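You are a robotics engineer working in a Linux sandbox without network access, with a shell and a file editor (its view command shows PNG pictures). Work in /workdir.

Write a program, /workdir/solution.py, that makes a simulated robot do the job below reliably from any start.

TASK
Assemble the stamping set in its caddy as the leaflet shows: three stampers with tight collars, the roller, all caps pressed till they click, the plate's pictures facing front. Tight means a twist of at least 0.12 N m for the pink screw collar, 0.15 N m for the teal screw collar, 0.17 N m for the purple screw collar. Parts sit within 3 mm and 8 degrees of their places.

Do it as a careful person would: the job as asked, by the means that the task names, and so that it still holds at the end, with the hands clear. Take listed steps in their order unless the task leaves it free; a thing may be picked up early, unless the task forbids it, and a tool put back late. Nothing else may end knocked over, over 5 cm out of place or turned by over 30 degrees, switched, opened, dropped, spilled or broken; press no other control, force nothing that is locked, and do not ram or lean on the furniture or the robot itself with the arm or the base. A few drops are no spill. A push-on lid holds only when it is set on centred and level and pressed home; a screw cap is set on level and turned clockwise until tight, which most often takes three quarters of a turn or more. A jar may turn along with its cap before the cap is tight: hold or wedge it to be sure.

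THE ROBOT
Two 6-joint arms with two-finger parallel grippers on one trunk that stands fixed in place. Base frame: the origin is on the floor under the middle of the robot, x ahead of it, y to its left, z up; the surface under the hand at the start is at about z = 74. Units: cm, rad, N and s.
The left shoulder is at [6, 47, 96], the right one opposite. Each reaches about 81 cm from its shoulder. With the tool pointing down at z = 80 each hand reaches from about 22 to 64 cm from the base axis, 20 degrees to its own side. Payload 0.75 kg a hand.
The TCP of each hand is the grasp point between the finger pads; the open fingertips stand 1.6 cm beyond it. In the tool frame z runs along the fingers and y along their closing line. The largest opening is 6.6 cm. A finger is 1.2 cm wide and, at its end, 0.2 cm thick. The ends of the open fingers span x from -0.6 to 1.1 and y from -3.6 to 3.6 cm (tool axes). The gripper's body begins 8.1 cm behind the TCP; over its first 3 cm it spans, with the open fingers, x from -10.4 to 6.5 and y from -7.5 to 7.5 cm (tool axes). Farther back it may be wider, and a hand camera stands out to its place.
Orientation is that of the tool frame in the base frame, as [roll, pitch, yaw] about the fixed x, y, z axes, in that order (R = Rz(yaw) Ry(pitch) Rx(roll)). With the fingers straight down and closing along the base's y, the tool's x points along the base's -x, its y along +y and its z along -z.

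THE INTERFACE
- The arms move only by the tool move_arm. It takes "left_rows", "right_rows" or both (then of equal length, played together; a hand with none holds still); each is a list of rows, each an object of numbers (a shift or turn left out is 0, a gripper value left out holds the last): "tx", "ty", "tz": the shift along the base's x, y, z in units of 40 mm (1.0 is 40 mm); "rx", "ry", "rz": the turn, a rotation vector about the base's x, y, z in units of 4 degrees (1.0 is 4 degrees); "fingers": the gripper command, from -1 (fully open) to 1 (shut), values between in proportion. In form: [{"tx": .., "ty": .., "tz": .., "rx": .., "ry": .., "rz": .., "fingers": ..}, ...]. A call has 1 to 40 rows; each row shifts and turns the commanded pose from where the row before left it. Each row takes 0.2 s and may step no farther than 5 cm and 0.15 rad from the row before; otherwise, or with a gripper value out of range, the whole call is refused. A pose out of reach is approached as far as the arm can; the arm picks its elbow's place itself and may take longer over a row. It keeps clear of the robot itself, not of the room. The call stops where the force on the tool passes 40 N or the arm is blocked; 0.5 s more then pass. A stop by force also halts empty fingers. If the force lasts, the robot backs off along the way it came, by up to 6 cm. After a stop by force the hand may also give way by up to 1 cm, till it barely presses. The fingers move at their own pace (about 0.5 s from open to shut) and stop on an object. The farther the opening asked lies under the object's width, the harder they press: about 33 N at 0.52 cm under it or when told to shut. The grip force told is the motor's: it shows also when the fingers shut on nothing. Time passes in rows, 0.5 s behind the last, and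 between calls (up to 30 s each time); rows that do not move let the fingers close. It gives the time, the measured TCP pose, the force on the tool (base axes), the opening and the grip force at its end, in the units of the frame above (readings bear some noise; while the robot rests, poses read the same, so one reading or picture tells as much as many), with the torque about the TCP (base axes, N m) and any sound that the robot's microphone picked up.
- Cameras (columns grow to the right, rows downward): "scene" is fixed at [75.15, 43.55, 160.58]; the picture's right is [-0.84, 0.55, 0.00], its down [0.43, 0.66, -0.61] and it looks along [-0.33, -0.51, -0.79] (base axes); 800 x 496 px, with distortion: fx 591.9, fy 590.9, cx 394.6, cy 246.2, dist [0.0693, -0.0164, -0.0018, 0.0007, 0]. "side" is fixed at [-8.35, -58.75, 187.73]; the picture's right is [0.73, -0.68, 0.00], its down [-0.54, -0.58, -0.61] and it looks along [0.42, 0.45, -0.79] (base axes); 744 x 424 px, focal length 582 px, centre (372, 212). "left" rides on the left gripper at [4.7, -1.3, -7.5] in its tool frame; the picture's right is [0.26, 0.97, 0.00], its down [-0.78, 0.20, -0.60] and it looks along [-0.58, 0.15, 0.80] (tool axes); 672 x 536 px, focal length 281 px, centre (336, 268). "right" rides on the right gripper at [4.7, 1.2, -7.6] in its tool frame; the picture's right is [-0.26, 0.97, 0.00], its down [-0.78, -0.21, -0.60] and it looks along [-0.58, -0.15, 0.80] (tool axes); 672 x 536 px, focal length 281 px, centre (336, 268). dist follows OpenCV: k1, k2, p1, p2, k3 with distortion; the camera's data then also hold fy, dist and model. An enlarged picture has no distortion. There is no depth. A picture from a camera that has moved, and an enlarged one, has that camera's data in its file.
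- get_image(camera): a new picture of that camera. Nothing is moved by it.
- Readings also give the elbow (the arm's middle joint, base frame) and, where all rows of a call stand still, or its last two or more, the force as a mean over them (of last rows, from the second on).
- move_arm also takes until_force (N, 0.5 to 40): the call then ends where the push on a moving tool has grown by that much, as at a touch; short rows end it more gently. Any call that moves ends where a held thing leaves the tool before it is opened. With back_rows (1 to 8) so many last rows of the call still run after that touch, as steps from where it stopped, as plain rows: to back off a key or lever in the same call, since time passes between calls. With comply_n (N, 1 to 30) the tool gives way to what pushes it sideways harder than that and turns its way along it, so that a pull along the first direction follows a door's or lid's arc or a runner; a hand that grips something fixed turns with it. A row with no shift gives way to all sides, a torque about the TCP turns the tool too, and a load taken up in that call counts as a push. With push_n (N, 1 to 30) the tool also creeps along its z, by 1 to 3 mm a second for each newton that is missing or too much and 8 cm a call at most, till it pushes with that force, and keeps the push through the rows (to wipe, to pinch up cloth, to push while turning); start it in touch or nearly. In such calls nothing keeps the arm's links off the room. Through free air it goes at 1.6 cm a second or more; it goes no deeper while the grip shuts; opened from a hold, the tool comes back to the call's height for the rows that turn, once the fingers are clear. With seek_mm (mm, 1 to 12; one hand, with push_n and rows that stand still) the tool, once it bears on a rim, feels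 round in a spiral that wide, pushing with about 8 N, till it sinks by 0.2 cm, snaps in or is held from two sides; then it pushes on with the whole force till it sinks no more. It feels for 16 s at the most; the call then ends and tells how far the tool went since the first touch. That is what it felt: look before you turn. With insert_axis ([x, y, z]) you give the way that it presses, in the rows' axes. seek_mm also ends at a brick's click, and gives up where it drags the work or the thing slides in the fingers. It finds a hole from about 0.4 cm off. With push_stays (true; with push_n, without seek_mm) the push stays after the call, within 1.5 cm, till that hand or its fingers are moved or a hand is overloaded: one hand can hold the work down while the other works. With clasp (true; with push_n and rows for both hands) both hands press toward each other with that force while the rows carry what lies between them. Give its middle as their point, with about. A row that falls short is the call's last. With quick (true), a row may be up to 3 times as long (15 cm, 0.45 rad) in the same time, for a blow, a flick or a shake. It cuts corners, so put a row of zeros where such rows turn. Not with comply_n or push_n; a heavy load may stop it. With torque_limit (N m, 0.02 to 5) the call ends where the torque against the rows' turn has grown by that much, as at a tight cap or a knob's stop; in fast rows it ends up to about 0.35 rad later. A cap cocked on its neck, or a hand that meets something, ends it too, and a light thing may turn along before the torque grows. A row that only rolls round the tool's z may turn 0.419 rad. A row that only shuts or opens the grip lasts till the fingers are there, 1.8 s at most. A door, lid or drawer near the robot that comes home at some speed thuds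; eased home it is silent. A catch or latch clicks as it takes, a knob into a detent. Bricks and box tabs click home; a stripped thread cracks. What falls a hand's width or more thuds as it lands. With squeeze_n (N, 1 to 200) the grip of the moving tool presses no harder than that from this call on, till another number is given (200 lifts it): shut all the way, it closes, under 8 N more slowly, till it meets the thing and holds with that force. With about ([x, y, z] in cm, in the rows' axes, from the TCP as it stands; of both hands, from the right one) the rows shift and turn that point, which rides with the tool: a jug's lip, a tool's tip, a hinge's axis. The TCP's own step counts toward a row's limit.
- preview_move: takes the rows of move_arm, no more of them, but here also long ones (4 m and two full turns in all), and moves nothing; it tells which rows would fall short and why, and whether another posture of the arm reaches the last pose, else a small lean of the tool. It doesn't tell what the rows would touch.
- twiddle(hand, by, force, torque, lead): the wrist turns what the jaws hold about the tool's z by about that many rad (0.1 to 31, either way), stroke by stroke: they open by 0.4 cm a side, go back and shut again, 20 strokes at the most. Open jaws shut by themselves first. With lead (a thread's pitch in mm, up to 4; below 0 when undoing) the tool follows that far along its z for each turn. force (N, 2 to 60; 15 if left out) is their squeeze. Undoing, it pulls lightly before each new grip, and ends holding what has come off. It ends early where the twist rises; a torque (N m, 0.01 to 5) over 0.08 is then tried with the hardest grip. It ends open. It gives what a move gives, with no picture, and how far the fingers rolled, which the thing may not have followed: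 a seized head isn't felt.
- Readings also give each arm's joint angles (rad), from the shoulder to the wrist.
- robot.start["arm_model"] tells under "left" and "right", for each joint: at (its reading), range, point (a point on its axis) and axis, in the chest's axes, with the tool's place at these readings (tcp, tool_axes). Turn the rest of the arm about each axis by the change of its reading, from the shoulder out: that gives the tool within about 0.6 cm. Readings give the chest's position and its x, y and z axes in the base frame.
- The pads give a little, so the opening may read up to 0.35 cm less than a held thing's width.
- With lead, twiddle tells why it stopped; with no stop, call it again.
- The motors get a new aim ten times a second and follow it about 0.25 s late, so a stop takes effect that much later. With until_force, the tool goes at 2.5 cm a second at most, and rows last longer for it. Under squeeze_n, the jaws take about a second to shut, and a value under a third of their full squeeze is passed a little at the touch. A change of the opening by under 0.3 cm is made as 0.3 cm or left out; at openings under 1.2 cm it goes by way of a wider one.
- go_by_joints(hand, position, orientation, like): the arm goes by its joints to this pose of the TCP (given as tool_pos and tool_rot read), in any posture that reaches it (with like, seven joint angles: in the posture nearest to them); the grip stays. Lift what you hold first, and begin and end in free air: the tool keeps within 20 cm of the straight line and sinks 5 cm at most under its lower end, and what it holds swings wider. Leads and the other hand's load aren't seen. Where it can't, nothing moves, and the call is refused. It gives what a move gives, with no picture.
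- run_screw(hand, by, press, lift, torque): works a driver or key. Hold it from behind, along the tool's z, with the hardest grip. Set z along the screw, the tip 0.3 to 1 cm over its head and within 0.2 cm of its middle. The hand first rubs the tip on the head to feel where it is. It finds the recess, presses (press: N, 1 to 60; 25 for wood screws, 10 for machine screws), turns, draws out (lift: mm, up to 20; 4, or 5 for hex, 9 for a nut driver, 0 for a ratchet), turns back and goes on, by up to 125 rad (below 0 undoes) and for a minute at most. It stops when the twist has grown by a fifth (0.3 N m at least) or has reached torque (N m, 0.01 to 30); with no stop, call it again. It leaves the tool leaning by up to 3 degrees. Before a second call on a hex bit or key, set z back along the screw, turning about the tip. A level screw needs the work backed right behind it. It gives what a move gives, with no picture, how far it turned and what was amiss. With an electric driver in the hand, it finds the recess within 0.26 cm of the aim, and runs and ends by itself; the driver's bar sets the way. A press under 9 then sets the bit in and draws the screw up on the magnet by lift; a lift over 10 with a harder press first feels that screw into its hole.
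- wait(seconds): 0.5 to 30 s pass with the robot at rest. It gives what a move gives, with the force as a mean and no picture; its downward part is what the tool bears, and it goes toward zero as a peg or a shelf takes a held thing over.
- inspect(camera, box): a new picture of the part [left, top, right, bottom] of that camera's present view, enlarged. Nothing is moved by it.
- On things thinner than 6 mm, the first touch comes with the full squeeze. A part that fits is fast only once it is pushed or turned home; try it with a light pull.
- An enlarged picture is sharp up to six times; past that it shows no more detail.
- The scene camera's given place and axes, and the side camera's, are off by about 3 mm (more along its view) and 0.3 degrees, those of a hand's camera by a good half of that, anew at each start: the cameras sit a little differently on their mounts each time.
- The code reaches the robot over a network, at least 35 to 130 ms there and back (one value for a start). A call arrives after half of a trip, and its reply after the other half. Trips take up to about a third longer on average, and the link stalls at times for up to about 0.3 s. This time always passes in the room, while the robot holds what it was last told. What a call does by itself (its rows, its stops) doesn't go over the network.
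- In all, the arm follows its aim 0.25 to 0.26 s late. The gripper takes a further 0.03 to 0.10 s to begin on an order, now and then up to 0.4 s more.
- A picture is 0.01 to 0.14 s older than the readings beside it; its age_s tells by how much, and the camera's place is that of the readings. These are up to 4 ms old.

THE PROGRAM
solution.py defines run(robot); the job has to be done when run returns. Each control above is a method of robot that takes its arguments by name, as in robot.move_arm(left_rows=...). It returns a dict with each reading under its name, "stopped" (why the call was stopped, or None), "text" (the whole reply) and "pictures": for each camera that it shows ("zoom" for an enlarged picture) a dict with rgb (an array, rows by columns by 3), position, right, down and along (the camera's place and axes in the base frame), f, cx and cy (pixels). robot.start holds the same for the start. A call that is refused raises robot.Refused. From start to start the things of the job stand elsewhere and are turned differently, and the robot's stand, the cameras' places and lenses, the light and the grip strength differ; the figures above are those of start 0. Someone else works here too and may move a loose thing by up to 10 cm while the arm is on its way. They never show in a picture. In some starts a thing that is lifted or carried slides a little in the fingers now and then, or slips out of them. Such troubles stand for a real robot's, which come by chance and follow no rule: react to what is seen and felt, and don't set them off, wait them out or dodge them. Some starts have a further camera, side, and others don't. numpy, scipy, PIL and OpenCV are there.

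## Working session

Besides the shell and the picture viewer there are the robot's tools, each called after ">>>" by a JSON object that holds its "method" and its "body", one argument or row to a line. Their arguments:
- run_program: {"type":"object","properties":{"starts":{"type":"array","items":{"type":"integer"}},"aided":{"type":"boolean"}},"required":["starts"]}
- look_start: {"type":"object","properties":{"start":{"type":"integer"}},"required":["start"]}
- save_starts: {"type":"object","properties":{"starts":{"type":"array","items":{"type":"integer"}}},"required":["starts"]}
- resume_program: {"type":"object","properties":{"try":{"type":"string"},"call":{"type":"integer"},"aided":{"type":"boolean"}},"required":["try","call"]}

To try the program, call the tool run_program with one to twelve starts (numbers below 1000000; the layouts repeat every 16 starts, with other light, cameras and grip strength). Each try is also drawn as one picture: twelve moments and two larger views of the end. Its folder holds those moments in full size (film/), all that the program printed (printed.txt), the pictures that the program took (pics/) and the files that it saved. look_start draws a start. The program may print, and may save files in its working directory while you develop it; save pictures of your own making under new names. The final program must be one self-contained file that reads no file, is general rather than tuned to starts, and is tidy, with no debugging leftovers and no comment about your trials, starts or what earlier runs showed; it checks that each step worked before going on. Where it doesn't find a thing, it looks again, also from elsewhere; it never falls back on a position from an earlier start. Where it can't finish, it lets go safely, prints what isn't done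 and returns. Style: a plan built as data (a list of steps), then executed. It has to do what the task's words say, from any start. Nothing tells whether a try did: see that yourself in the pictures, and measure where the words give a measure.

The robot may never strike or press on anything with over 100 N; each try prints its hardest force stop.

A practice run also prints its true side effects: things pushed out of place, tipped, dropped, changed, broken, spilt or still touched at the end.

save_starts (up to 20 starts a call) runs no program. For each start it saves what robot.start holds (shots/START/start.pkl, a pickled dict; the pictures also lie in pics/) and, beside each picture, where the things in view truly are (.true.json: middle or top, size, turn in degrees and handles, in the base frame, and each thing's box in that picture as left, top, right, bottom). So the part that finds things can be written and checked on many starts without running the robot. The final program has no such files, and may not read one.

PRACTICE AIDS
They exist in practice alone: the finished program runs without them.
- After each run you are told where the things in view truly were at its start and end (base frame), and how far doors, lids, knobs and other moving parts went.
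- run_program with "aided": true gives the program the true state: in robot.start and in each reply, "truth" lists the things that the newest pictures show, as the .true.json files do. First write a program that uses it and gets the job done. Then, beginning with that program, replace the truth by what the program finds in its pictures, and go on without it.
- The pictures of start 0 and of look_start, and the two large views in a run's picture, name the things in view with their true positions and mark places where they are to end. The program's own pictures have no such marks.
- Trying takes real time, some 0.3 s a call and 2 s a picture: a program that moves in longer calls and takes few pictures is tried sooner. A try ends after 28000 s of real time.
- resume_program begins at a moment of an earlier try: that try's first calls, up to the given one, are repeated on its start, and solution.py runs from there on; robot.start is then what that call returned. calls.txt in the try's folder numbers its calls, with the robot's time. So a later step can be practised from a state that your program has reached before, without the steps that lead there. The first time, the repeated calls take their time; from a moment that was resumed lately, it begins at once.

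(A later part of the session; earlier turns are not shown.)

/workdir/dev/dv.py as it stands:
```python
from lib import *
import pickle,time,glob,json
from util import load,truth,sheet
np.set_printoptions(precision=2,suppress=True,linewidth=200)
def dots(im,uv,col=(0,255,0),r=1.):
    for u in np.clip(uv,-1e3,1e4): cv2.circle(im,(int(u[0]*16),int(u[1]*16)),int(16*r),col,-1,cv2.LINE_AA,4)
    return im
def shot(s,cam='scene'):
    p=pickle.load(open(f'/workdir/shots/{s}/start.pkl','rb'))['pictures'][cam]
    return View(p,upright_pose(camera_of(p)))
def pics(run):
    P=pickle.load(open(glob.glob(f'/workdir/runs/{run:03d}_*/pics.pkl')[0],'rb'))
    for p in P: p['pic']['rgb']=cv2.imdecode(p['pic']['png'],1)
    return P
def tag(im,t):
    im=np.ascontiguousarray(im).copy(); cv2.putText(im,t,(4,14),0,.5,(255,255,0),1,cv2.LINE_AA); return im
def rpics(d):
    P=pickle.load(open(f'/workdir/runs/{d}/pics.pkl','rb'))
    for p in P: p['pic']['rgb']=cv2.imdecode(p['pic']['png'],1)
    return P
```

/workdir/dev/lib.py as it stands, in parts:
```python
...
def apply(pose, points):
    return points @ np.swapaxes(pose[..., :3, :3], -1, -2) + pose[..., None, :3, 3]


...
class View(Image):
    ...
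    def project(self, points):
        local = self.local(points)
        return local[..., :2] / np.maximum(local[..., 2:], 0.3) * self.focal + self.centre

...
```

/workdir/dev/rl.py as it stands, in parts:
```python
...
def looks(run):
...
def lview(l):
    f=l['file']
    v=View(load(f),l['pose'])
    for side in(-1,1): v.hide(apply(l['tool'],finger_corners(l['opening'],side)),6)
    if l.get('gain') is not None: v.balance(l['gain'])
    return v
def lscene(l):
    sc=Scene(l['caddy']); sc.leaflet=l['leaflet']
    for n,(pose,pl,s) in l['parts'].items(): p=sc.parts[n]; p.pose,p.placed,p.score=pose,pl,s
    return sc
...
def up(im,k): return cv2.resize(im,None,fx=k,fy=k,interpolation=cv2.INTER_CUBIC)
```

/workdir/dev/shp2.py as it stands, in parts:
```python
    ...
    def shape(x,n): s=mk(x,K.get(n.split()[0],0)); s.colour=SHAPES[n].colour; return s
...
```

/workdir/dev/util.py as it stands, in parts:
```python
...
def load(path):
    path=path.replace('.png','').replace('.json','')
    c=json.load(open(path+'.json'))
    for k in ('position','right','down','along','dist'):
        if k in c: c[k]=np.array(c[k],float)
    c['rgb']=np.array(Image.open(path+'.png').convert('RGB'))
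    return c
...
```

```bash
cd /workdir; cat src/30_view.py src/20_arm.py
```

```text
# ---------------------------------------------------------------- pictures

# Hue and its spread in degrees, and the saturations between which a colour begins to count.
HUES = {'pink': (343, 22, 0.14, 0.3), 'teal': (183, 22, 0.2, 0.36), 'purple': (268, 20, 0.16, 0.3),
        'yellow': (46, 12, 0.44, 0.58)}
LEAFLET_ZONE, BOARD_ZONE = 1, 2


def ramp(value, low, high):
    return np.clip((value - low) / (high - low), 0, 1)


def camera_of(picture):
    return make_pose(picture['position'], np.array([picture[k] for k in ('right', 'down', 'along')]).T)


def upright_pose(pose):
    """The pose with its axes made exactly square."""
    return make_pose(pose[:3, 3], Rotation.from_matrix(pose[:3, :3]).as_matrix())


class Image:
    """Pixels and the feature maps made from them.

    Fineness is in pixels per cm; clear marks the usable pixels; zones number the backgrounds.
    """

    def __init__(self, rgb, fineness=None):
        self.rgb, self.fineness, self.maps = rgb, fineness, {}
        self.clear = np.ones(rgb.shape[:2], np.uint8)
        self.zones = np.zeros_like(self.clear)

    def balance(self, gain):
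        self.rgb, self.maps = cv2.transform(self.rgb, np.diag(gain)), {}

    def feature(self, name):
        if name not in self.maps:
            self.maps[name] = self.compute(name).astype(np.float32)
        return self.maps[name]

    def compute(self, name):
        if name == 'smooth':
            return cv2.GaussianBlur(self.rgb.astype(np.float32), (0, 0), 0.8)
        smooth = self.feature('smooth')
        if name == 'hsv':
            return cv2.cvtColor(smooth / 255, cv2.COLOR_RGB2HSV)
        if name == 'light':
            return np.log(smooth.mean(2) + 15)
        if name == 'warmth':
            return np.log((smooth[..., 0] + 15) / (smooth[..., 2] + 15))
        if name == 'blue':
            red, green, blue = np.moveaxis(smooth, 2, 0)
            blueness = (blue - np.maximum(green, 2 * red - green)) / (blue + 30)
            behind = [blueness[self.zones == zone] for zone in np.unique(self.zones)]
            usual = np.clip(max(np.percentile(values, 35) for values in behind if values.size > blueness.size / 12), 0, 0.13)
            return ramp(blueness, usual + 0.03, usual + 0.2)
        hue, saturation, value = np.moveaxis(self.feature('hsv'), 2, 0)
        if name == 'saturation':
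            return saturation
        if name == 'pale':
            return self.paleness() * ramp(saturation, 0.4, 0.28)
        middle, width, pale, full = HUES[name]
        fitting = ramp(np.abs(wrap(hue - middle, 360)), 1.4 * width, 0.8 * width)
        return fitting * ramp(saturation, pale, full) * ramp(saturation * value, 0.02, 0.05)

    def paleness(self):
        """How much whiter each pixel is than any background that may lie behind it."""
        result = np.ones(self.clear.shape, np.float32)
        margin = np.ones((2 * int(0.25 * self.fineness) + 3,) * 2, np.uint8)
        for zone in np.unique(self.zones):
            inside = (self.zones == zone) & (self.clear > 0)
            if inside.sum() > self.fineness ** 2:
                filled = np.where(inside[..., None], self.rgb, np.median(self.rgb[inside], 0).astype(np.uint8))
                behind = cv2.medianBlur(filled, min(int(4.5 * self.fineness) * 2 + 1, 255))
                red, _, blue = np.moveaxis(np.log((self.feature('smooth') + 15) / (behind + 15.0)), 2, 0)
                greyer = (1.6 * (blue - red) + 0.3 * np.minimum(red, 0)) * (zone != BOARD_ZONE)
                whiter = ramp(np.maximum(blue, greyer), 0.03, 0.2)
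                near = cv2.dilate((self.zones == zone).astype(np.uint8), margin) > 0
                result[near] = np.minimum(result, whiter)[near]
        return result

    def evidence(self, colour):
        """How much each pixel looks like a part of this colour, the glints on it included."""
        likeness = self.feature(colour)
        if colour in ('pale', 'blue'):
            return likeness
        if (colour, 'glints') not in self.maps:
            light, glints = self.feature('light'), np.zeros_like(likeness)
            for outline in cv2.findContours((likeness > 0.5).astype(np.uint8), cv2.RETR_EXTERNAL, cv2.CHAIN_APPROX_SIMPLE)[0]:
                if len(outline) > 8:
                    hull = cv2.fillConvexPoly(np.zeros_like(self.clear), cv2.convexHull(outline), 1) > 0
                    usual = np.median(light[hull & (likeness > 0.5)])
                    glints[hull] = ramp(light[hull], usual + 0.2, usual + 0.5) * ramp(self.feature('warmth')[hull], 0.25, 0.12)
            self.maps[colour, 'glints'] = np.maximum(likeness, 0.8 * glints)
        return self.maps[colour, 'glints']


class View(Image):
    """A picture and the pose of its camera."""

    def __init__(self, picture, pose):
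        self.pose, self.registered, rgb = pose, False, picture['rgb']
        self.focal = np.array([picture['f'], picture.get('fy', picture['f'])])
        self.centre = np.array([picture['cx'], picture['cy']]) - 0.5
        if 'dist' in picture:
            matrix = np.array([[self.focal[0], 0, self.centre[0]], [0, self.focal[1], self.centre[1]], [0, 0, 1]])
            rgb = cv2.undistort(rgb, matrix, np.asarray(picture['dist'], float))
        super().__init__(rgb)

    def crop(self, point, half, fineness):
        """The view straight toward a point, out to half cm from it, at no more than this fineness."""
        along = unit(point - self.eye)
        right = unit(np.cross(self.pose[:3, 1], along))
        axes, distance = np.c_[right, np.cross(along, right), along], norm(point - self.eye)
        native = self.scale(point)
        fineness = min(fineness, max(native, 8.0))
        size, focal = 2 * int(half * fineness), fineness * distance
        grid = np.dstack([*(np.indices((size, size))[::-1] - (size - 1) / 2) / focal, np.ones((size, size))])
        pixels = self.project(self.eye + grid @ axes.T * distance)
        rgb = cv2.GaussianBlur(self.rgb, (0, 0), 0.4 * native / fineness) if native > 1.3 * fineness else self.rgb
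        crop = View({'rgb': self.sample(rgb, pixels), 'f': focal, 'cx': size / 2, 'cy': size / 2}, make_pose(self.eye, axes))
        crop.fineness = fineness
        crop.clear = (self.sample(self.clear.astype(np.float32), pixels) > 0.99).astype(np.uint8)
        return crop

    @property
    def eye(self):
        return self.pose[:3, 3]

    def local(self, points):
        return (points - self.eye) @ self.pose[:3, :3]

    def project(self, points):
        local = self.local(points)
        return local[..., :2] / np.maximum(local[..., 2:], 0.3) * self.focal + self.centre

    def scale(self, point):
        """Pixels per cm at this point."""
        return self.focal[0] / max(self.local(point)[2], 1.0)

    def on_level(self, pixels, height):
        rays = np.concatenate([(pixels - self.centre) / self.focal, np.ones_like(pixels[..., :1])], -1)
        rays = rays @ self.pose[:3, :3].T
        return self.eye + rays * (height - self.eye[2]) / np.minimum(rays[..., 2:], -1e-3)

    @staticmethod
    def sample(image, pixels):
        flat = np.clip(pixels, -1e4, 1e4).astype(np.float32).reshape(-1, pixels.shape[-2], 2)
        values = cv2.remap(image, flat, None, cv2.INTER_LINEAR)
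        return values.reshape(pixels.shape[:-1] + image.shape[2:])

    def hide(self, points, margin, mask=None, value=0):
        """Blanks the convex body with these corners, and margin pixels round it."""
        local = self.local(points)
        ahead, behind = local[local[:, 2] >= 0.5], local[local[:, 2] < 0.5]
        if not len(ahead):
            return
        share = (ahead[:, None, 2:] - 0.5) / (ahead[:, None, 2:] - behind[None, :, 2:])
        local = np.r_[ahead, (ahead[:, None] + share * (behind[None] - ahead[:, None])).reshape(-1, 3)]
        hull = cv2.convexHull(np.round(local[:, :2] / local[:, 2:] * self.focal + self.centre).astype(np.int32))
        mask = self.clear if mask is None else mask
        cv2.fillConvexPoly(mask, hull, value)
        cv2.polylines(mask, [hull], True, value, max(1, int(2 * margin)))


@dataclass
class Edges:
    """Points on a model's edges, the outward normals in the picture and what to look for there."""
    points: np.ndarray
    normals: np.ndarray
    style: np.ndarray
    colour: str = ''


OUTLINE, CREASE, DARKER, WARMER = range(4)


def edge_strength(view, edges, pixels):
    """How much each place along each normal (at half-pixel steps) looks like the edge sought."""
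    def fall(values, gap):
        padded = np.pad(values, [(0, 0), (gap, gap)] + [(0, 0)] * (values.ndim - 2), 'edge')
        return padded[:, :-2 * gap], padded[:, 2 * gap:]

    if not edges.colour:
        darker = np.subtract(*fall(view.sample(view.feature('light'), pixels), 2))
        warmer = -np.subtract(*fall(view.sample(view.feature('warmth'), pixels), 2))
        return np.where(edges.style[:, None] == DARKER, darker, warmer)
    inner, outer = fall(view.sample(view.feature('smooth'), pixels), 2)
    contrast = norm(inner - outer, axis=-1) / (0.5 * norm(inner + outer, axis=-1) + 50)
    on_outline = edges.style[:, None] == OUTLINE
    if edges.colour == 'pale':
        bluer = (inner - outer)[..., 2] / (0.5 * (inner + outer)[..., 2] + 30)
        greyer = -np.subtract(*fall(view.sample(view.feature('saturation'), pixels), 2))
        return np.where(on_outline, 1.5 * (np.maximum(bluer, 0) + np.maximum(greyer, 0)), contrast)
    inside, outside = fall(view.sample(view.feature(edges.colour), pixels), 5)
    return contrast * np.where(on_outline, inside * (1 - 0.85 * outside), np.maximum(inside, outside))


def find_edges(view, edges, reach, clear):
    """Distances (pixels) along the normals to the picture's edges, and which were found and in view."""
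    steps = np.arange(-np.ceil(reach) - 2.5, np.ceil(reach) + 2.6, 0.5)
    middles = view.project(edges.points)
    pixels = middles[:, None] + steps[:, None] * edges.normals[:, None]
    usable = view.sample(clear, pixels) > 0
    strength = edge_strength(view, edges, pixels)
    peaks = (strength >= np.roll(strength, 1, 1)) & (strength >= np.roll(strength, -1, 1))
    peaks &= (np.abs(steps) <= reach) & np.roll(usable, 3, 1) & np.roll(usable, -3, 1)
    best = np.clip(np.argmax(strength * peaks * np.exp(-0.7 * (steps / reach) ** 2), 1), 1, len(steps) - 2)
    rows = np.arange(len(best))
    before, peak, after = (strength[rows, best + k] for k in (-1, 0, 1))
    offsets = steps[best] + 0.25 * np.clip((before - after) / np.minimum(before - 2 * peak + after, -1e-6), -1, 1)
    middle = len(steps) // 2
    in_view = usable[:, middle - 3] & usable[:, middle + 3] & (view.local(edges.points)[:, 2] > 2)
    return offsets, in_view & peaks[rows, best] & (peak > 0.025), in_view


@dataclass
class Fit:
    pose: np.ndarray
    information: np.ndarray
    support: float
    count: int


def fit_edges(views, model, pose, freedom, reaches, pivot=None, masks=None):
    """Fits a pose to the edges in the views.

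    model(view, pose) gives the edges; freedom is the 6 x n matrix whose columns are the
    twists about the pivot, one standard deviation long, by which the pose may be off.
    """
    pivot = pose[:3, 3] if pivot is None else pivot
    start, amounts = shift(-pivot) @ pose, np.zeros(freedom.shape[1])
    masks = masks or [view.clear for view in views]
    information, support, count = np.zeros((6, 6)), 0.0, 0
    for reach in reaches:
        slopes, offsets, count = [np.zeros((0, 6))], [np.zeros(0)], 0
        for view, clear in zip(views, masks):
            edges = model(view, pose)
            if not len(edges.points):
                continue
            offset, found, in_view = find_edges(view, edges, reach, clear)
            local, normals = view.local(edges.points[found]), edges.normals[found] * view.focal
            along = np.c_[normals, -(normals * local[:, :2]).sum(1) / local[:, 2]] / local[:, 2:]
            along = along @ view.pose[:3, :3].T
            slopes.append(np.c_[along, np.cross(edges.points[found] - pivot - freedom[:3] @ amounts, along)])
            offsets.append(offset[found])
            count += in_view.sum()
        slopes, offsets = np.concatenate(slopes), np.concatenate(offsets)
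        design, change, width = slopes @ freedom, np.zeros_like(amounts), max(0.3 * reach, 0.6)
        weights = np.ones(len(offsets))
        for spread in (2 * width, width, width, width):
            weights = 1 / (1 + ((offsets - design @ change) / spread) ** 2) ** 2 / (2 * width) ** 2
            normal = design.T @ (design * weights[:, None]) + np.eye(len(amounts))
            change = np.linalg.solve(normal, design.T @ (weights * offsets) - amounts)
        amounts = amounts + change
        twist = freedom @ amounts
        pose = make_pose(pivot + twist[:3], rotation_of(twist[3:])) @ start
        information = slopes.T @ (slopes * weights[:, None])
        support = (np.abs(offsets - design @ change) < 0.6 * reach).sum() / max(count, 1)
    return Fit(pose, information, support, count)


def best_placing(view, feature, points, signs, place, spread, tries=1500, rounds=5, seed=0):
    """Searches by sampling for the placing at which a pattern of signs best matches a feature map.

    place(amounts) gives the poses of the pattern's points for rows of amounts.
    """
    random = np.random.default_rng(seed)
    image = np.dstack([cv2.GaussianBlur(feature, (0, 0), 1.5), view.clear.astype(np.float32)])
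    middle, scatter, best, score = np.zeros(len(spread)), np.diag(spread), None, -1.0
    for _ in range(rounds):
        amounts = middle + random.standard_normal((tries, len(spread))) @ scatter.T
        amounts[0] = middle if best is None else best
        values, seen = np.moveaxis(view.sample(image, view.project(apply(place(amounts), points))), -1, 0)
        total = seen.sum(1, keepdims=True) + 1e-6
        values = values - (values * seen).sum(1, keepdims=True) / total
        pattern = signs - (signs * seen).sum(1, keepdims=True) / total
        scores = (values * pattern * seen).sum(1) / np.sqrt(
            (values ** 2 * seen).sum(1) * (pattern ** 2 * seen).sum(1) + 1.0)
        scores *= np.minimum(total[:, 0] / (0.35 * len(points)), 1)
        elite = amounts[np.argsort(-scores)[:25]]
        best, score = elite[0], scores.max()
        middle = elite[:5].mean(0)
        scatter = np.linalg.cholesky(np.cov(elite.T) + np.diag((0.02 * spread) ** 2))
    return best, score


# ---------------------------------------------------------------- arm model

UPPER_ARM, FOREARM, HAND = np.hypot(30.0, 6.0), 30.0, 20.0
ELBOW_STRAIGHT = np.arctan2(6.0, 30.0)
WRIST_TO_TOOL = turn(Y, -np.pi / 2) @ DOWN
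JOINT_LOW = np.array([-3.0, -1.75, ELBOW_STRAIGHT + 0.24, -2.0, 0.25, -2.9])
JOINT_HIGH = np.array([3.0, 1.19, 2.75, 2.0, 2.12, 2.9])
READ_JOINTS = [0, 1, 3, 4, 5, 6]
CALIBRATION_SPREAD = np.r_[0.02, 0.02, 0.02, 0.06, 0.03, 0.07, [0.004] * 6, [0.17] * 3, [0.003] * 3, 0.6, 0.6, 0.4]
UNMODELLED_SPREAD = np.r_[[0.07] * 3, [0.003] * 3]


def chain(q):
    """Elbow, wrist and tool pose, all from the shoulder, at these joint angles."""
    yaw = turn(Z, q[..., 0])
    elbow = (yaw @ turn(Y, q[..., 1] + ELBOW_STRAIGHT - np.pi / 2))[..., :3, 0] * UPPER_ARM
    forearm = yaw @ turn(Y, q[..., 1] + q[..., 2] - np.pi / 2)
    wrist = elbow + forearm[..., :3, 0] * FOREARM
    tool = forearm @ turn(X, q[..., 3]) @ turn(Y, q[..., 4]) @ turn(X, q[..., 5]) @ WRIST_TO_TOOL
    tool[..., :3, 3] = wrist + tool[..., :3, 2] * HAND
    return elbow, wrist, tool


def joints_of(tool):
    """Joint angles for a tool pose from the shoulder; out of reach, the elbow is straight."""
    wrist = tool[..., :3, 3] - tool[..., :3, 2] * HAND
    stretch = ((wrist ** 2).sum(-1) - UPPER_ARM ** 2 - FOREARM ** 2) / (2 * UPPER_ARM * FOREARM)
    bend = np.arccos(np.clip(stretch, -1, 1))
    rise = (np.arctan2(wrist[..., 2], norm(wrist[..., :2], axis=-1))
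            + np.arctan2(FOREARM * np.sin(bend), UPPER_ARM + FOREARM * np.cos(bend)))
    waist, shoulder, elbow = heading(wrist), np.pi / 2 - ELBOW_STRAIGHT - rise, bend + ELBOW_STRAIGHT
    forearm = turn(Z, waist) @ turn(Y, shoulder + elbow - np.pi / 2)
    rest = np.swapaxes(forearm, -1, -2) @ tool @ WRIST_TO_TOOL.T
    return np.stack([waist, shoulder, elbow, np.arctan2(rest[..., 1, 0], -rest[..., 2, 0]),
                     np.arccos(np.clip(rest[..., 0, 0], -1, 1)),
                     np.arctan2(rest[..., 0, 1], rest[..., 0, 2])], -1)


def jacobian(q):
    step = 1e-5
    return twist_to(chain(q)[2], chain(q + step * np.eye(6))[2]).T / step


def gravity_torque(q):
    """Rough torque (N m) of the arm's own weight at each joint."""
    def energy(angles):
        elbow, wrist, tool = chain(angles)
        return 0.0981 * (0.85 * elbow[..., 2] + 1.45 * wrist[..., 2] + 8 * tool[..., 2, 2])
    step = 1e-4
    return (energy(q)[..., None] - energy(q[..., None, :] + step * np.eye(6))) / step


def lifted(q, angle):
    """Joint angles with the wrist raised about the shoulder by this angle and the tool turned as before."""
    tool = chain(q)[2]
    tool[..., :3, 3] += chain(q - angle * np.eye(6)[1])[1] - chain(q)[1]
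    return np.clip(joints_of(tool), JOINT_LOW - 0.08, JOINT_HIGH + 0.03)


def within_limits(q):
    return ((q >= JOINT_LOW) & (q <= JOINT_HIGH)).all(-1)


class ArmModel:
    """Where a hand and its camera truly are, learnt from pictures of the caddy.

    The calibration holds the joints' zero errors, their give under the arm's weight,
    the camera's error on its mount and a shift of the whole arm.
    """

    def __init__(self, shoulder, mount):
        self.shoulder, self.mount = shoulder, mount
        self.calibration = np.zeros(len(CALIBRATION_SPREAD))
        self.covariance = np.diag(CALIBRATION_SPREAD ** 2)
        self.sightings = []

    @property
    def calibrated(self):
        return len(self.sightings) >= 4

    def as_read(self, q):
        return shift(self.shoulder) @ chain(q)[2]

    def joints_as_read(self, pose):
        return joints_of(shift(-self.shoulder) @ pose)

    def tool(self, q, calibration=None):
        c = self.calibration if calibration is None else calibration
        true_q = q + c[..., :6] + c[..., 6:12] * gravity_torque(q)
        return shift(self.shoulder + c[..., 18:]) @ chain(true_q)[2]

    def camera_on_tool(self, calibration=None):
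        return nudge(self.mount, (self.calibration if calibration is None else calibration)[..., 12:18])

    def solve(self, pose):
        c = self.calibration
        true_q = joints_of(shift(-self.shoulder - c[18:]) @ pose)
        q = true_q - c[:6] - c[6:12] * gravity_torque(true_q - c[:6])
        q[..., 2] = np.where(true_q[..., 2] > ELBOW_STRAIGHT + 0.05, q[..., 2], 0.0)
        return q

    def camera(self, q):
        """Camera poses at joint angles q, and their slopes with the calibration."""
        step = 1e-5
        trials = self.calibration + step * np.eye(len(self.calibration) + 1, len(self.calibration), -1)
        poses = self.tool(q[..., None, :], trials) @ self.camera_on_tool(trials)
        slopes = twist_to(poses[..., :1, :, :], poses[..., 1:, :, :]) / step
        return poses[..., 0, :, :], np.swapaxes(slopes, -1, -2)

    def predict(self, q):
        """Camera pose at q and its covariance."""
        pose, slopes = self.camera(q)
        return pose, slopes @ self.covariance @ slopes.T + np.diag(UNMODELLED_SPREAD ** 2)

    def learn(self, q, camera, information):
        """Takes in a measured camera pose and fits the calibration anew."""
        weight = information @ inv(np.eye(6) + np.diag(UNMODELLED_SPREAD ** 2) @ information)
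        self.sightings.append((q, camera, weight))
        angles, cameras, weights = map(np.array, zip(*self.sightings))
        prior = np.diag(CALIBRATION_SPREAD ** -2.0)
        for step in range(3):
            poses, slopes = self.camera(angles)
            errors = twist_to(poses, cameras)
            misfit = np.einsum('ni,nij,nj->n', errors, weights, errors)
            trust = weights / (1 + (misfit / 30 if step else 0 * misfit))[:, None, None]
            self.covariance = inv(prior + np.einsum('nia,nij,njb->ab', slopes, trust, slopes, optimize=True))
            pull = np.einsum('nia,nij,nj->a', slopes, trust, errors) - prior @ self.calibration
            self.calibration = self.calibration + self.covariance @ pull
```

```bash
cd /workdir; cat dev/rec.py; cat dev/pl.py; cat dev/lg.py; cat dev/ed.py
```

```text
import pickle, time, json, traceback, os
np.set_printoptions(precision=2, suppress=True, linewidth=220)
NAMES={'pink stamper barrel':'pink barrel','teal stamper barrel':'teal barrel','purple stamper barrel':'purple barrel','small jelly head':'pink jelly','medium jelly head':'teal jelly','large jelly head':'purple jelly','pink screw collar':'pink collar','teal screw collar':'teal collar','purple screw collar':'purple collar','pink dust cap':'pink cap','teal dust cap':'teal cap','purple dust cap':'purple cap','roller handle':'handle','refill roll':'roll','yellow end cap':'end cap','winter picture plate':'plate'}
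class D:
    busy=None; dirty=set(); n=0; tr={}; looks=[]; log=None; A=None; off=np.zeros(3); cfg={}; troubles=[]; notes=[]
def say(*a): print(*a,file=D.log,flush=True)
def wrapm(cls,name,before=None,after=None):
    raw=cls.__dict__[name]; static=isinstance(raw,staticmethod); f=getattr(cls,name)
    def g(*a,**k):
        if before: before(*a,**k)
        r=f(*a,**k)
        if after: after(r,*a,**k)
        return r
    setattr(cls,name,staticmethod(g) if static else g)
def terr(part,pose=None):
    t=D.tr.get(part.name); pose=part.pose if pose is None else pose
    if not t or pose is None: return ''
    e=part.shape.middle_at(pose)-D.off-t['centre']; s=' err %s tilt %.0f/%d'%(e,np.degrees(np.arccos(np.clip(pose[2,2],-1,1))),t['tilt'])
    if part.shape.kind=='barrel' and t['tilt']<30: s+=' dyaw %.0f'%wrap(np.degrees(heading(pose[:3,0]))-t['yaw']-30,60)
    return s
def on_call(r,link,control,**k):
    D.n+=1
    if 'truth' in r:
        for t in r['truth']:
            n=NAMES.get(t['name'],t['name']); o=D.tr.get(n); D.tr[n]=t
            if o and n!=D.busy and n not in D.dirty and (norm(np.subtract(t['centre'],o['centre']))>.45 or abs(t['tilt']-o['tilt'])>10): say('   #%d MOVED'%D.n,n,o['centre'],o['tilt'],'->',t['centre'],t['tilt'])
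            if n!=D.busy: D.dirty.discard(n)
    h=[l for l in r.get('text','').split('\n') if l.startswith('heard') or 'short' in l]
    if r.get('stopped') or h: say('   #%d'%D.n,control,'STOP' if r.get('stopped') else '',(r.get('stopped') or '')[:110],' / '.join(h)[:150])
wrapm(Link,'call',after=on_call)
def snapshot(A): return {n:(None if p.pose is None else p.pose.copy(),p.placed,p.score) for n,p in A.scene.parts.items()}
def on_look(v,A,h):
    D.looks.append(dict(n=D.n,hand=h.name,pose=v.pose,tool=h.pose,opening=h.opening,parts=snapshot(A),truth=dict(D.tr),caddy=A.scene.caddy,leaflet=A.scene.leaflet,held=h.part and h.part.name,off=D.off,q=h.q,gain=A.gains.get(h.name),hold=h.hold if h.part else None))
    e=twist_to(h.model.predict(h.q)[0],v.pose)
    if not h.model.sightings or not np.allclose(h.model.sightings[-1][0],h.q): say('   #%d look %s: not registered'%(D.n,h.name))
    elif norm(e[:3])>.25: say('   #%d look %s fix'%(D.n,h.name),e[:3],np.degrees(e[3:]))
wrapm(Rig,'look',after=on_look)
wrapm(Scene,'slide_caddy',lambda S,p: say('   #%d caddy slid'%D.n,twist_to(S.caddy,p)))
def on_caddy(A,*a,**k):
    c=A.scene.board[:3,3]; D.off=c-np.r_[np.round((c[:2]-[53.5,-2])/5)*5+[53.5,-2],77.2]; D.t=time.time()
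def on_survey(r,A,*a,**k):
    say(' #%d survey %.0fs'%(D.n,time.time()-D.t),'caddy',A.scene.caddy[:3,3],'leaflet',None if A.scene.leaflet is None else A.scene.leaflet[:2,3])
    for n,p in A.scene.parts.items():
        t=D.tr.get(n)
        if p.placed: continue
        if p.pose is None: say('    LOST',n,t and t['centre'])
        elif p.score<.7 or p.pose[2,2]<.98 or (t and norm(p.middle-D.off-t['centre'])>.6): say('    %s %s s%.2f az %.0f'%(n,p.middle,p.score,np.degrees(heading(p.pose[:3,2]))),terr(p))
wrapm(Rig,'survey',on_caddy,on_survey)
wrapm(Rig,'locate',after=lambda r,A,h,p,*a,**k: say('  #%d locate s%.2f'%(D.n,p.score),p.middle,terr(p)))
wrapm(Rig,'measure_held',after=lambda r,A,h,v,**k: say('  #%d held s%.2f sup%.2f w%.2f'%(D.n,r.score,r.support,h.opening),'foot',h.hold[:3,3],'slide %.1f'%h.slide if h.slide>.3 else '',terr(h.part)))
import sys
def caller(k=3): return sys._getframe(k).f_code.co_name
def on_fit(r,F,v,p,pose,*a,**k):
    if caller() in('stray','tighten','measure_seated','judge','<genexpr>'): say('  #%d %s %s s%.2f sup%.2f moved'%(D.n,caller(),p.name,r.score,r.support),r.pose[:3,3]-pose[:3,3],terr(p,r.pose))
wrapm(Finder,'fit_standing',after=on_fit); wrapm(Finder,'fit_berthed',after=on_fit)
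def on_pick(A,p,*a): D.busy=p.name; D.dirty.add(p.name)
wrapm(Assembler,'pick',on_pick)
def on_down(r,h,T,rise):
    e=(apply(h.pose,PAD[None])-apply(T,PAD[None]))[0]
    if norm(e)>.25 or D.cfg.get('verbose'): say('  #%d down'%D.n,e,h.q,'F',h.reading('contact_force'))
wrapm(Assembler,'come_down',after=on_down)
wrapm(Assembler,'back_off',lambda A:setattr(D,'busy',None))
def resid(h):
    m,half=sticking(h.intent); return ((h.q-(h.aim+m-h.side*half))*1e3).round()
def after_restate(r,h):
    if D.cfg.get('verbose') or not r or abs(resid(h)-D.r0).max()>12: say('     restate',r,h.name,D.r0,'->',resid(h))
wrapm(Hand,'restate',lambda h:setattr(D,'r0',resid(h)),after_restate)
def tool_text(h,T): return '%s tilt %.0f az %.0f camz %.1f q %s'%(h.name,np.degrees(np.arccos(-T[2,2])),np.degrees(heading(T[:3,2])),T[2,0],h.solve(T))
wrapm(Route,'choose_grasp',lambda R:setattr(D,'t',time.time()),lambda g,R: say('  grasp',tool_text(g.hand,g.tool),'h%.1f'%g.grip.height,'skew %.0f'%np.degrees(g.grip.skew) if g.grip.skew else '','rise %.1f'%g.rise,len(R.places),'%.1fs'%(time.time()-D.t)))
wrapm(Route,'choose_place',after=lambda r,R,h,g,P: say('  place','NONE' if r[0] is None else ('seat' if r[0].is_seat else 'rest %s up %s v%.1f'%(r[1][:3,3],r[1][:3,2],r[0].value))+' '+tool_text(h,r[1]@inv(h.hold))))
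_land=Hand.land
def land(h,goal,point=PAD,*a,**k):
    n=D.n; _land(h,goal,point,*a,**k); e=(apply(h.pose,point[None])-apply(goal,point[None]))[0]
    if norm(e[:2])>.15 or D.cfg.get('verbose'): say('     land',(D.n-n)//2,e,'trim',(h.trim*1e3).round())
Hand.land=land
def on_insert(A,h,P,g):
    D.notes.clear(); D.g=g; t=D.tr.get(h.part.name)
    say('  #%d insert from'%D.n,(h.pose@h.hold)[:3,3]-g[:3,3],np.degrees(twist_to(g,h.pose@h.hold)[3:]).round(1),'true',t and np.array(t['centre'])+D.off-h.part.shape.middle_at(g))
def inserted(r,A,h,P,g):
    say('  #%d INS %s %s %.2f'%(D.n,h.part.name,'seat' if P.is_seat else 'rest',r),'F',h.reading('contact_force').round(0),'|',' | '.join(D.notes)); D.notes.clear()
wrapm(Assembler,'insert',on_insert,inserted)
wrapm(Assembler,'lower',after=lambda r,h,g,height,tw: D.notes.append('%.0f'%(100*(r-height))+' d%.0f,%.0f'%tuple(100*((h.pose@h.hold)[:2,3]-g[:2,3]))+(' tw%.0f'%np.degrees(tw) if tw else '')))
wrapm(Assembler,'line_up',after=lambda r,*a: r is None and say('  #%d NOT LINED UP'%D.n))
wrapm(Assembler,'resistance',after=lambda r,h: D.notes.append('%.2f'%r))
def on_stroke(r,A,h,c,*a): say('  #%d stroke %.0f w%.2f'%(D.n,np.degrees(A.turned[c]),h.opening),' '.join(D.notes),'TIGHT' if r else ''); D.notes.clear()
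wrapm(Assembler,'stroke',lambda *a:D.notes.clear(),on_stroke)
wrapm(Assembler,'inspect',after=lambda v,A,s: say('  #%d inspect'%D.n,v.registered,v.eye))
wrapm(Assembler,'push_down',after=lambda r,A,spot,*a,**k: say('  #%d pushed'%D.n,spot,r[0].name,r[1]))
def save_state(A,i):
    hs=[({k:v for k,v in h.__dict__.items() if k not in('link','model','part')},h.model.__dict__) for h in A.hands]
    pickle.dump((D.n,hs,A.scene.caddy,A.scene.leaflet,snapshot(A),[PLAN.index(s) for s in A.done],{p.name:v for p,v in A.turned.items()},A.fixed_cameras,D.off,D.tr,[p.name for p in A.fast],{n:p.berths for n,p in A.scene.parts.items()},A.fixed_poses,A.scene.board,A.gains),open(f'state{i}_{D.n}.pkl','wb'))
def load_state(robot,path):
    D.n,hs,cad,lf,snap,done,turned,cams,D.off,D.tr,*more=pickle.load(open(path,'rb'))
    A=Assembler.__new__(Assembler); A.link=Link(robot); A.hands=[]; A.fixed_cameras=cams
    for a,b in hs:
        h=Hand.__new__(Hand); h.__dict__.update(a); h.__dict__.setdefault('parking',shift([15,21.*h.left,104])@tool_frame(-h.left*rad(71),0.)); h.link=A.link; h.part=None; h.hold_score=0; h.bumped=False; h.model=ArmModel.__new__(ArmModel); h.model.__dict__.update(b); A.hands.append(h)
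    A.scene=Scene(cad); A.scene.leaflet=lf; A.finder=Finder(A.scene)
    for n,(pose,pl,sc) in snap.items(): p=A.scene.parts[n]; p.pose,p.placed,p.score=pose,pl,sc
    A.tries=Counter(); A.caddy_touched=True
    for n in CFG.get('tumbled',[]): A.scene.parts[n].tumbled=True
    A.fast={A.scene.parts[n] for n in (more[0] if more else [])}
    if more:
        for n,b in more[1].items(): A.scene.parts[n].berths=b
    A.fixed_poses={}; A.gains=more[4] if len(more)>4 else {}
    if len(more)>2: A.fixed_poses,A.scene.board=more[2:4]
    A.done={PLAN[i] for i in done}; A.turned={A.scene.parts[n]:v for n,v in turned.items()}; A.prepare=lambda:None
    return A
class Halt(Exception): pass
def wrap_action(name):
    f=getattr(Assembler,name)
    def g(A,step):
        i=PLAN.index(step)
        if i<D.cfg.get('first',0) or i in D.cfg.get('skip',[]): return
        if step.stage>D.cfg.get('last',99): raise Halt()
        D.busy=step.part if name!='put' else None; save_state(A,i); say('STEP %d %s %s #%d t%.0f'%(i,name,step.part,D.n,A.link.reading['time']))
        try: f(A,step)
        except SETBACKS as t:
            if not isinstance(t,Trouble): say(traceback.format_exc())
            say(' TROUBLE #%d'%D.n,t); D.troubles.append('%d#%d %s'%(i,D.n,str(t)[:70]))
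            if len(D.troubles)>=D.cfg.get('troubles',99): raise Halt()
            raise
        t=D.tr.get(step.part)
        if t: say('  => truth',t['centre'],'tilt',t['tilt'],'yaw',t['yaw'],'off seat',np.array(t['centre'])+D.off-A.seat_of(step)[:3,3]-A.scene.parts[step.part].shape.middle)
    setattr(Assembler,name,g)
for _n in('put','tighten','press','push_home'): wrap_action(_n)
def run(robot):
    D.log=open('log.txt','w'); D.cfg=CFG; t0=time.time()
    D.tr={NAMES.get(t['name'],t['name']):t for t in robot.start.get('truth',[])}
    A=load_state(robot,CFG['state']) if CFG.get('state') else Assembler(robot)
    try: A.assemble()
    except Halt: pass
    except Exception: say(traceback.format_exc()); print(traceback.format_exc()[-600:])
    for h in A.hands:
        if not h.parked: print('not parked',h.name)
    pickle.dump(D.looks,open('looks.pkl','wb'))
    print('done',len(A.done),'of',len(PLAN),'calls',D.n,'real %.0f'%(time.time()-t0),D.troubles)
from rl import *
import sys
# pl.py RUN n... : plate-held views, zoomed on the slot
run=sys.argv[1]; ns=[int(a) for a in sys.argv[2:]]
L=looks(run); ims=[]
for l in L:
    if l['n'] in ns:
        v=lview(l); sc=lscene(l); p=sc.parts['plate']
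        mask=v.clear.copy(); sc.cover(v,sc.standing(),.25,mask)
        e=caddy_edges(v,l['caddy']); off,found,inv_=find_edges(v,e,2,mask)
        print(l['n'],'count',inv_.sum(),'good',(found&(abs(off)<1.2)).sum())
        c=v.project(apply(l['caddy'],np.r_[SLOT_MIDDLE,1.5][None]))[0].astype(int); x0,y0=np.clip(c-[80,110],0,[672-160,536-220]); k=4
        im=up(np.ascontiguousarray(v.rgb[y0:y0+220,x0:x0+160]),k)
        P=lambda q:(v.project(q)-[x0,y0]+.5)*k-.5
        for q,f,i,o in zip(P(e.points),found,inv_,off):
            if abs(q).max()<2000: cv2.circle(im,tuple(np.round(q*16).astype(int)),30,(0,255,0) if f and abs(o)<1.2 else (255,0,0) if i else (255,255,0),-1,cv2.LINE_AA,4)
        for pts,_ in outlines(v,p.shape,p.pose): cv2.polylines(im,[np.round(P(pts)*16).astype(np.int32)],True,(255,0,255),1,cv2.LINE_AA,4)
        cv2.putText(im,str(l['n']),(5,20),0,.7,(255,255,0),2); ims.append(im)
cv2.imwrite('/workdir/tmp/a.png',np.concatenate(ims,1)[...,::-1])
import sys,re
# lg.py RUN START FROM TO : log lines between call numbers
run,st,a,b=sys.argv[1],sys.argv[2],int(sys.argv[3]),int(sys.argv[4])
n=0
for l in open(f'/workdir/runs/{run}_start{st}/log.txt'):
    m=re.search(r'#(\d+)',l)
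    if m: n=int(m.group(1))
    if a<=n<=b: print(re.sub(r' +',' ',l.rstrip())[:190])
def sub(path,a,b,n=1):
    path='/workdir/src/'+path if not path.startswith('/') else path
    s=open(path).read(); assert a in s,(path,a); open(path,'w').write(s.replace(a,b,n))
def between(path,a,b,new):
    path='/workdir/src/'+path if not path.startswith('/') else path
    s=open(path).read(); i=s.index(a); j=s.index(b,i) if b else len(s); open(path,'w').write(s[:i]+new+s[j:])
```

```bash
cd /workdir; python dev/lg.py 034 75 1723 1900 | cut -c1-220
```

```text
 #1723 measure_seated end cap s0.94 sup0.97 moved [ 0.03 -0.02 -0.01] err [ 0.12 -0.12 0.09] tilt 0/0
 => truth [51.5, -12.2, 86.6] tilt 0 yaw -58.0 off seat [-0.08 0.1 -0.1 ]
STEP 22 put plate #1723 t2538
 grasp right tilt 30 az 91 camz -0.5 q [ 0.61 0.46 1.94 0.88 0.58 -1.62] h5.0 rise 2.6 4 0.1s
 #1729 look right: not registered
 #1729 locate s0.95 [ 37.77 -11.41 77.93] err [0.18 0.17 0.13] tilt 5/5
 grasp right tilt 30 az 98 camz -0.5 q [ 0.6 0.49 1.87 0.85 0.67 -1.56] h5.0 rise 2.6 4 0.1s
 #1733 look right: not registered
 #1733 locate s0.95 [ 37.72 -11.5 77.84] err [0.14 0.09 0.04] tilt 6/5
 #1737 down [0.23 0.02 0.17] [ 0.59 0.5 1.86 0.85 0.7 -1.56] F [-6.7 -5. 2.9]
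 #1739 look right: not registered
 #1739 held s0.98 sup0.98 w0.14 foot [1.54 0.14 6.3 ] err [ 0.12 -0.08 0.01] tilt 8/8
 #1741 look right: not registered
 #1741 held s0.95 sup0.95 w0.12 foot [ 1.34 -0.02 6.35] err [ 0.04 -0.06 0.08] tilt 6/6
 place seat right tilt 29 az 81 camz -0.5 q [ 0.58 1.13 0.54 0.46 1.12 -1.13]
 #1746 look right: not registered
 #1746 held s0.74 sup0.74 w0.12 foot [ 1.26 -0.05 6.37] err [ 0.05 -0.08 0.13] tilt 6/6
 #1755 look right: not registered
 #1755 held s0.78 sup0.78 w0.12 foot [ 1.25 -0.05 6.37] err [ 0.03 -0.04 0.16] tilt 5/6
 #1755 insert from [-0.06 -0.03 1.32] [-0.1 -0. 0.1] true [-0.09 0.01 1.16]
 #1757 INS plate seat 0.45 F [12. 6. 7.] | 24 d-8,16 | 55 d23,9
 => truth [55.6, -1.4, 79.2] tilt 31 yaw -90.0 off seat [-1.6 0.11 0.6 ]
STEP 23 push_home plate #1760 t2598
 #1766 look right: not registered
 #1766 inspect False [47.34 -2.08 90.77]
 #1766 measure_seated plate s0.81 sup0.89 moved [ 1.49 -0.81 0.25] err [ 1.35 -0.13 -1.03] tilt 39/31
 => truth [55.6, -1.4, 79.2] tilt 31 yaw -90.0 off seat [-1.6 0.11 0.6 ]
 #1785 <genexpr> purple cap s0.96 sup0.96 moved [-0.14 -0.08 0.04] err [-0.06 -0.18 0.03] tilt 1/0
 #1785 <genexpr> purple cap s0.97 sup0.98 moved [-0.14 -0.09 0.03] err [-0.06 -0.2 0.02] tilt 1/0
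 #1785 <genexpr> purple cap s0.97 sup0.97 moved [-0.14 -0.09 0.02] err [-0.06 -0.2 0.02] tilt 1/0
 #1785 <genexpr> teal cap s0.97 sup1.00 moved [-0.13 -0.08 0.02] err [-0.05 -0.2 0.01] tilt 1/0
 #1785 <genexpr> teal cap s0.95 sup0.98 moved [-0.14 -0.09 0.01] err [-0.05 -0.21 0. ] tilt 2/0
 #1785 <genexpr> teal cap s0.94 sup0.96 moved [-0.14 -0.11 0. ] err [-0.06 -0.23 -0.01] tilt 2/0
 #1785 <genexpr> pink cap s0.95 sup0.93 moved [-0.12 -0.04 -0.01] err [-0.12 -0.15 -0.01] tilt 1/0
 #1785 <genexpr> pink cap s0.93 sup0.90 moved [-0.12 -0.04 -0. ] err [-0.12 -0.14 -0.01] tilt 1/0
 #1785 <genexpr> pink cap s0.95 sup0.94 moved [-0.12 -0.04 -0. ] err [-0.12 -0.15 -0.01] tilt 1/0
 #1785 <genexpr> end cap s0.96 sup0.97 moved [-0.1 -0. -0. ] err [-0.02 -0.1 0.1 ] tilt 1/0
 #1785 <genexpr> end cap s0.90 sup0.87 moved [-0.09 0.02 0.01] err [-0.01 -0.08 0.11] tilt 0/0
 #1785 <genexpr> end cap s0.88 sup0.83 moved [-0.08 0.04 0.01] err [ 0. -0.06 0.11] tilt 0/0
 #1785 <genexpr> plate s0.76 sup0.76 moved [0.13 0.04 0. ] err [ 0.53 -0.06 -0.85] tilt 24/31
 #1785 <genexpr> plate s0.75 sup0.75 moved [ 0.12 0.11 -0.06] err [ 0.55 0. -0.9 ] tilt 23/31
 #1785 <genexpr> plate s0.75 sup0.75 moved [0.1 0.19 0.03] err [ 0.58 0.02 -0.79] tilt 22/31
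 #1785 survey 0s caddy [53.59 -2.09 77.2 ] leaflet [69.55 -8.67]
```

```bash
cd /workdir/dev; cat rl.py; python pl.py 034_start75 1746 1755; ls ../runs/034_start75/pics | tail -30 | head -14; python - <<'E'
import cv2,numpy as np,glob
fs=sorted(glob.glob('/workdir/runs/034_start75/pics/*'))
print(len(fs))
E
```

```text
from dv import *
from util import load
def looks(run):
    d=glob.glob(f'/workdir/runs/{run}*')[0]; L=pickle.load(open(d+'/looks.pkl','rb'))
    import os
    F=sorted([f for f in glob.glob(d+'/pics/*.png') if f.endswith(('left.png','right.png')) and not os.path.basename(f).startswith('000')],key=lambda f:int(os.path.basename(f).split('_')[0]))
    if len(F)!=len(L): print('pics',len(F),'looks',len(L))
    for l,f in zip(L[::-1],F[::-1]): l['file']=f
    G={}
    for l in L:
        if l.get('gain') is None and G.get(l['hand']) is None: G[l['hand']]=white_balance(lview(l),l['caddy'])
    for l in L:
        if l.get('gain') is None: l['gain']=G.get(l['hand'])
    return L
def lview(l):
    f=l['file']
    v=View(load(f),l['pose'])
    for side in(-1,1): v.hide(apply(l['tool'],finger_corners(l['opening'],side)),6)
    if l.get('gain') is not None: v.balance(l['gain'])
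    return v
def lscene(l):
    sc=Scene(l['caddy']); sc.leaflet=l['leaflet']
    for n,(pose,pl,s) in l['parts'].items(): p=sc.parts[n]; p.pose,p.placed,p.score=pose,pl,s
    return sc
def drawpart(im,v,shape,pose,col=(0,255,0)):
    for _,px in outlines(v,shape,pose): cv2.polylines(im,[np.round(px*16).astype(np.int32)],True,col,1,cv2.LINE_AA,4)
    return im
def up(im,k): return cv2.resize(im,None,fx=k,fy=k,interpolation=cv2.INTER_CUBIC)
1746 count 21 good 1
1755 count 14 good 0
803_zoom.json
803_zoom.png
804_zoom.json
804_zoom.png
805_zoom.json
805_zoom.png
806_zoom.json
806_zoom.png
807_zoom.json
807_zoom.png
808_zoom.json
808_zoom.png
814_right.json
814_right.png
642
```

View /workdir/tmp/a.png

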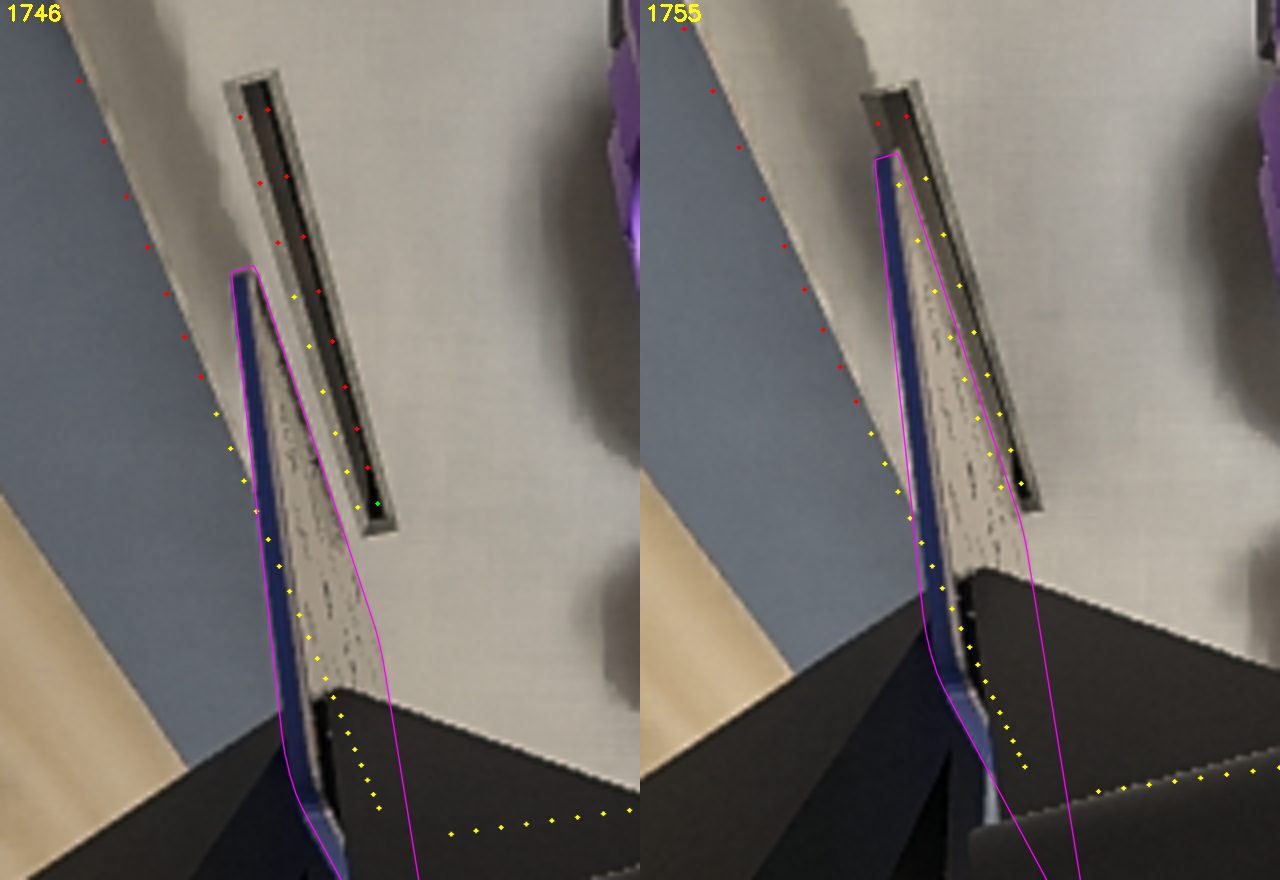

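```bash
cd /workdir/dev; cat > pz.py <<'E'
from rl import *
import sys
# pz.py RUN n... : zoom on the plate, raw and with outline
run=sys.argv[1]; ns=[int(a) for a in sys.argv[2:]]
L=looks(run); ims=[]
for l in L:
    if l['n'] in ns:
        v=lview(l); sc=lscene(l); p=sc.parts['plate']
        px=v.project(apply(p.pose,p.shape.points)); c=np.clip(px,0,[671,535]); x0,y0=np.clip((c.min(0)-15).astype(int),0,[672-90,536-220]); k=4
        im=up(np.ascontiguousarray(v.rgb[y0:y0+220,x0:x0+90]),k); im2=im.copy()
        P=lambda q:(v.project(q)-[x0,y0]+.5)*k-.5
        for s in(-1,1):
            pts=apply(p.pose,p.shape.points[p.shape.points[:,0]*s>0]); h=cv2.convexHull(P(pts).astype(np.float32))
            cv2.polylines(im2,[np.round(h*16).astype(np.int32)],True,(255,0,255) if s<0 else (0,255,0),1,cv2.LINE_AA,4)
        cv2.putText(im,str(l['n']),(5,20),0,.7,(255,255,0),2); ims+=[im,im2]
cv2.imwrite('/workdir/tmp/a.png',np.concatenate(ims,1)[...,::-1])
E
python pz.py 034_start75 1739 1741; python - <<'E'
import json,glob
for f in sorted(glob.glob('/workdir/shots/0/pics/*scene.true.json')):
    d=json.load(open(f))
    for t in (d if isinstance(d,list) else d.get('things',d)):
        if 'plate' in str(t) or 'caddy' in str(t): print(t)
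E
```

```text
{'name': 'winter picture plate', 'centre': [37.4, -11.5, 77.8], 'size': [6.0, 0.2, 6.0], 'yaw': -90.0, 'tilt': 2, 'foot_top_z': [74.8, 80.8], 'box': [391, 216, 411, 254]}
```

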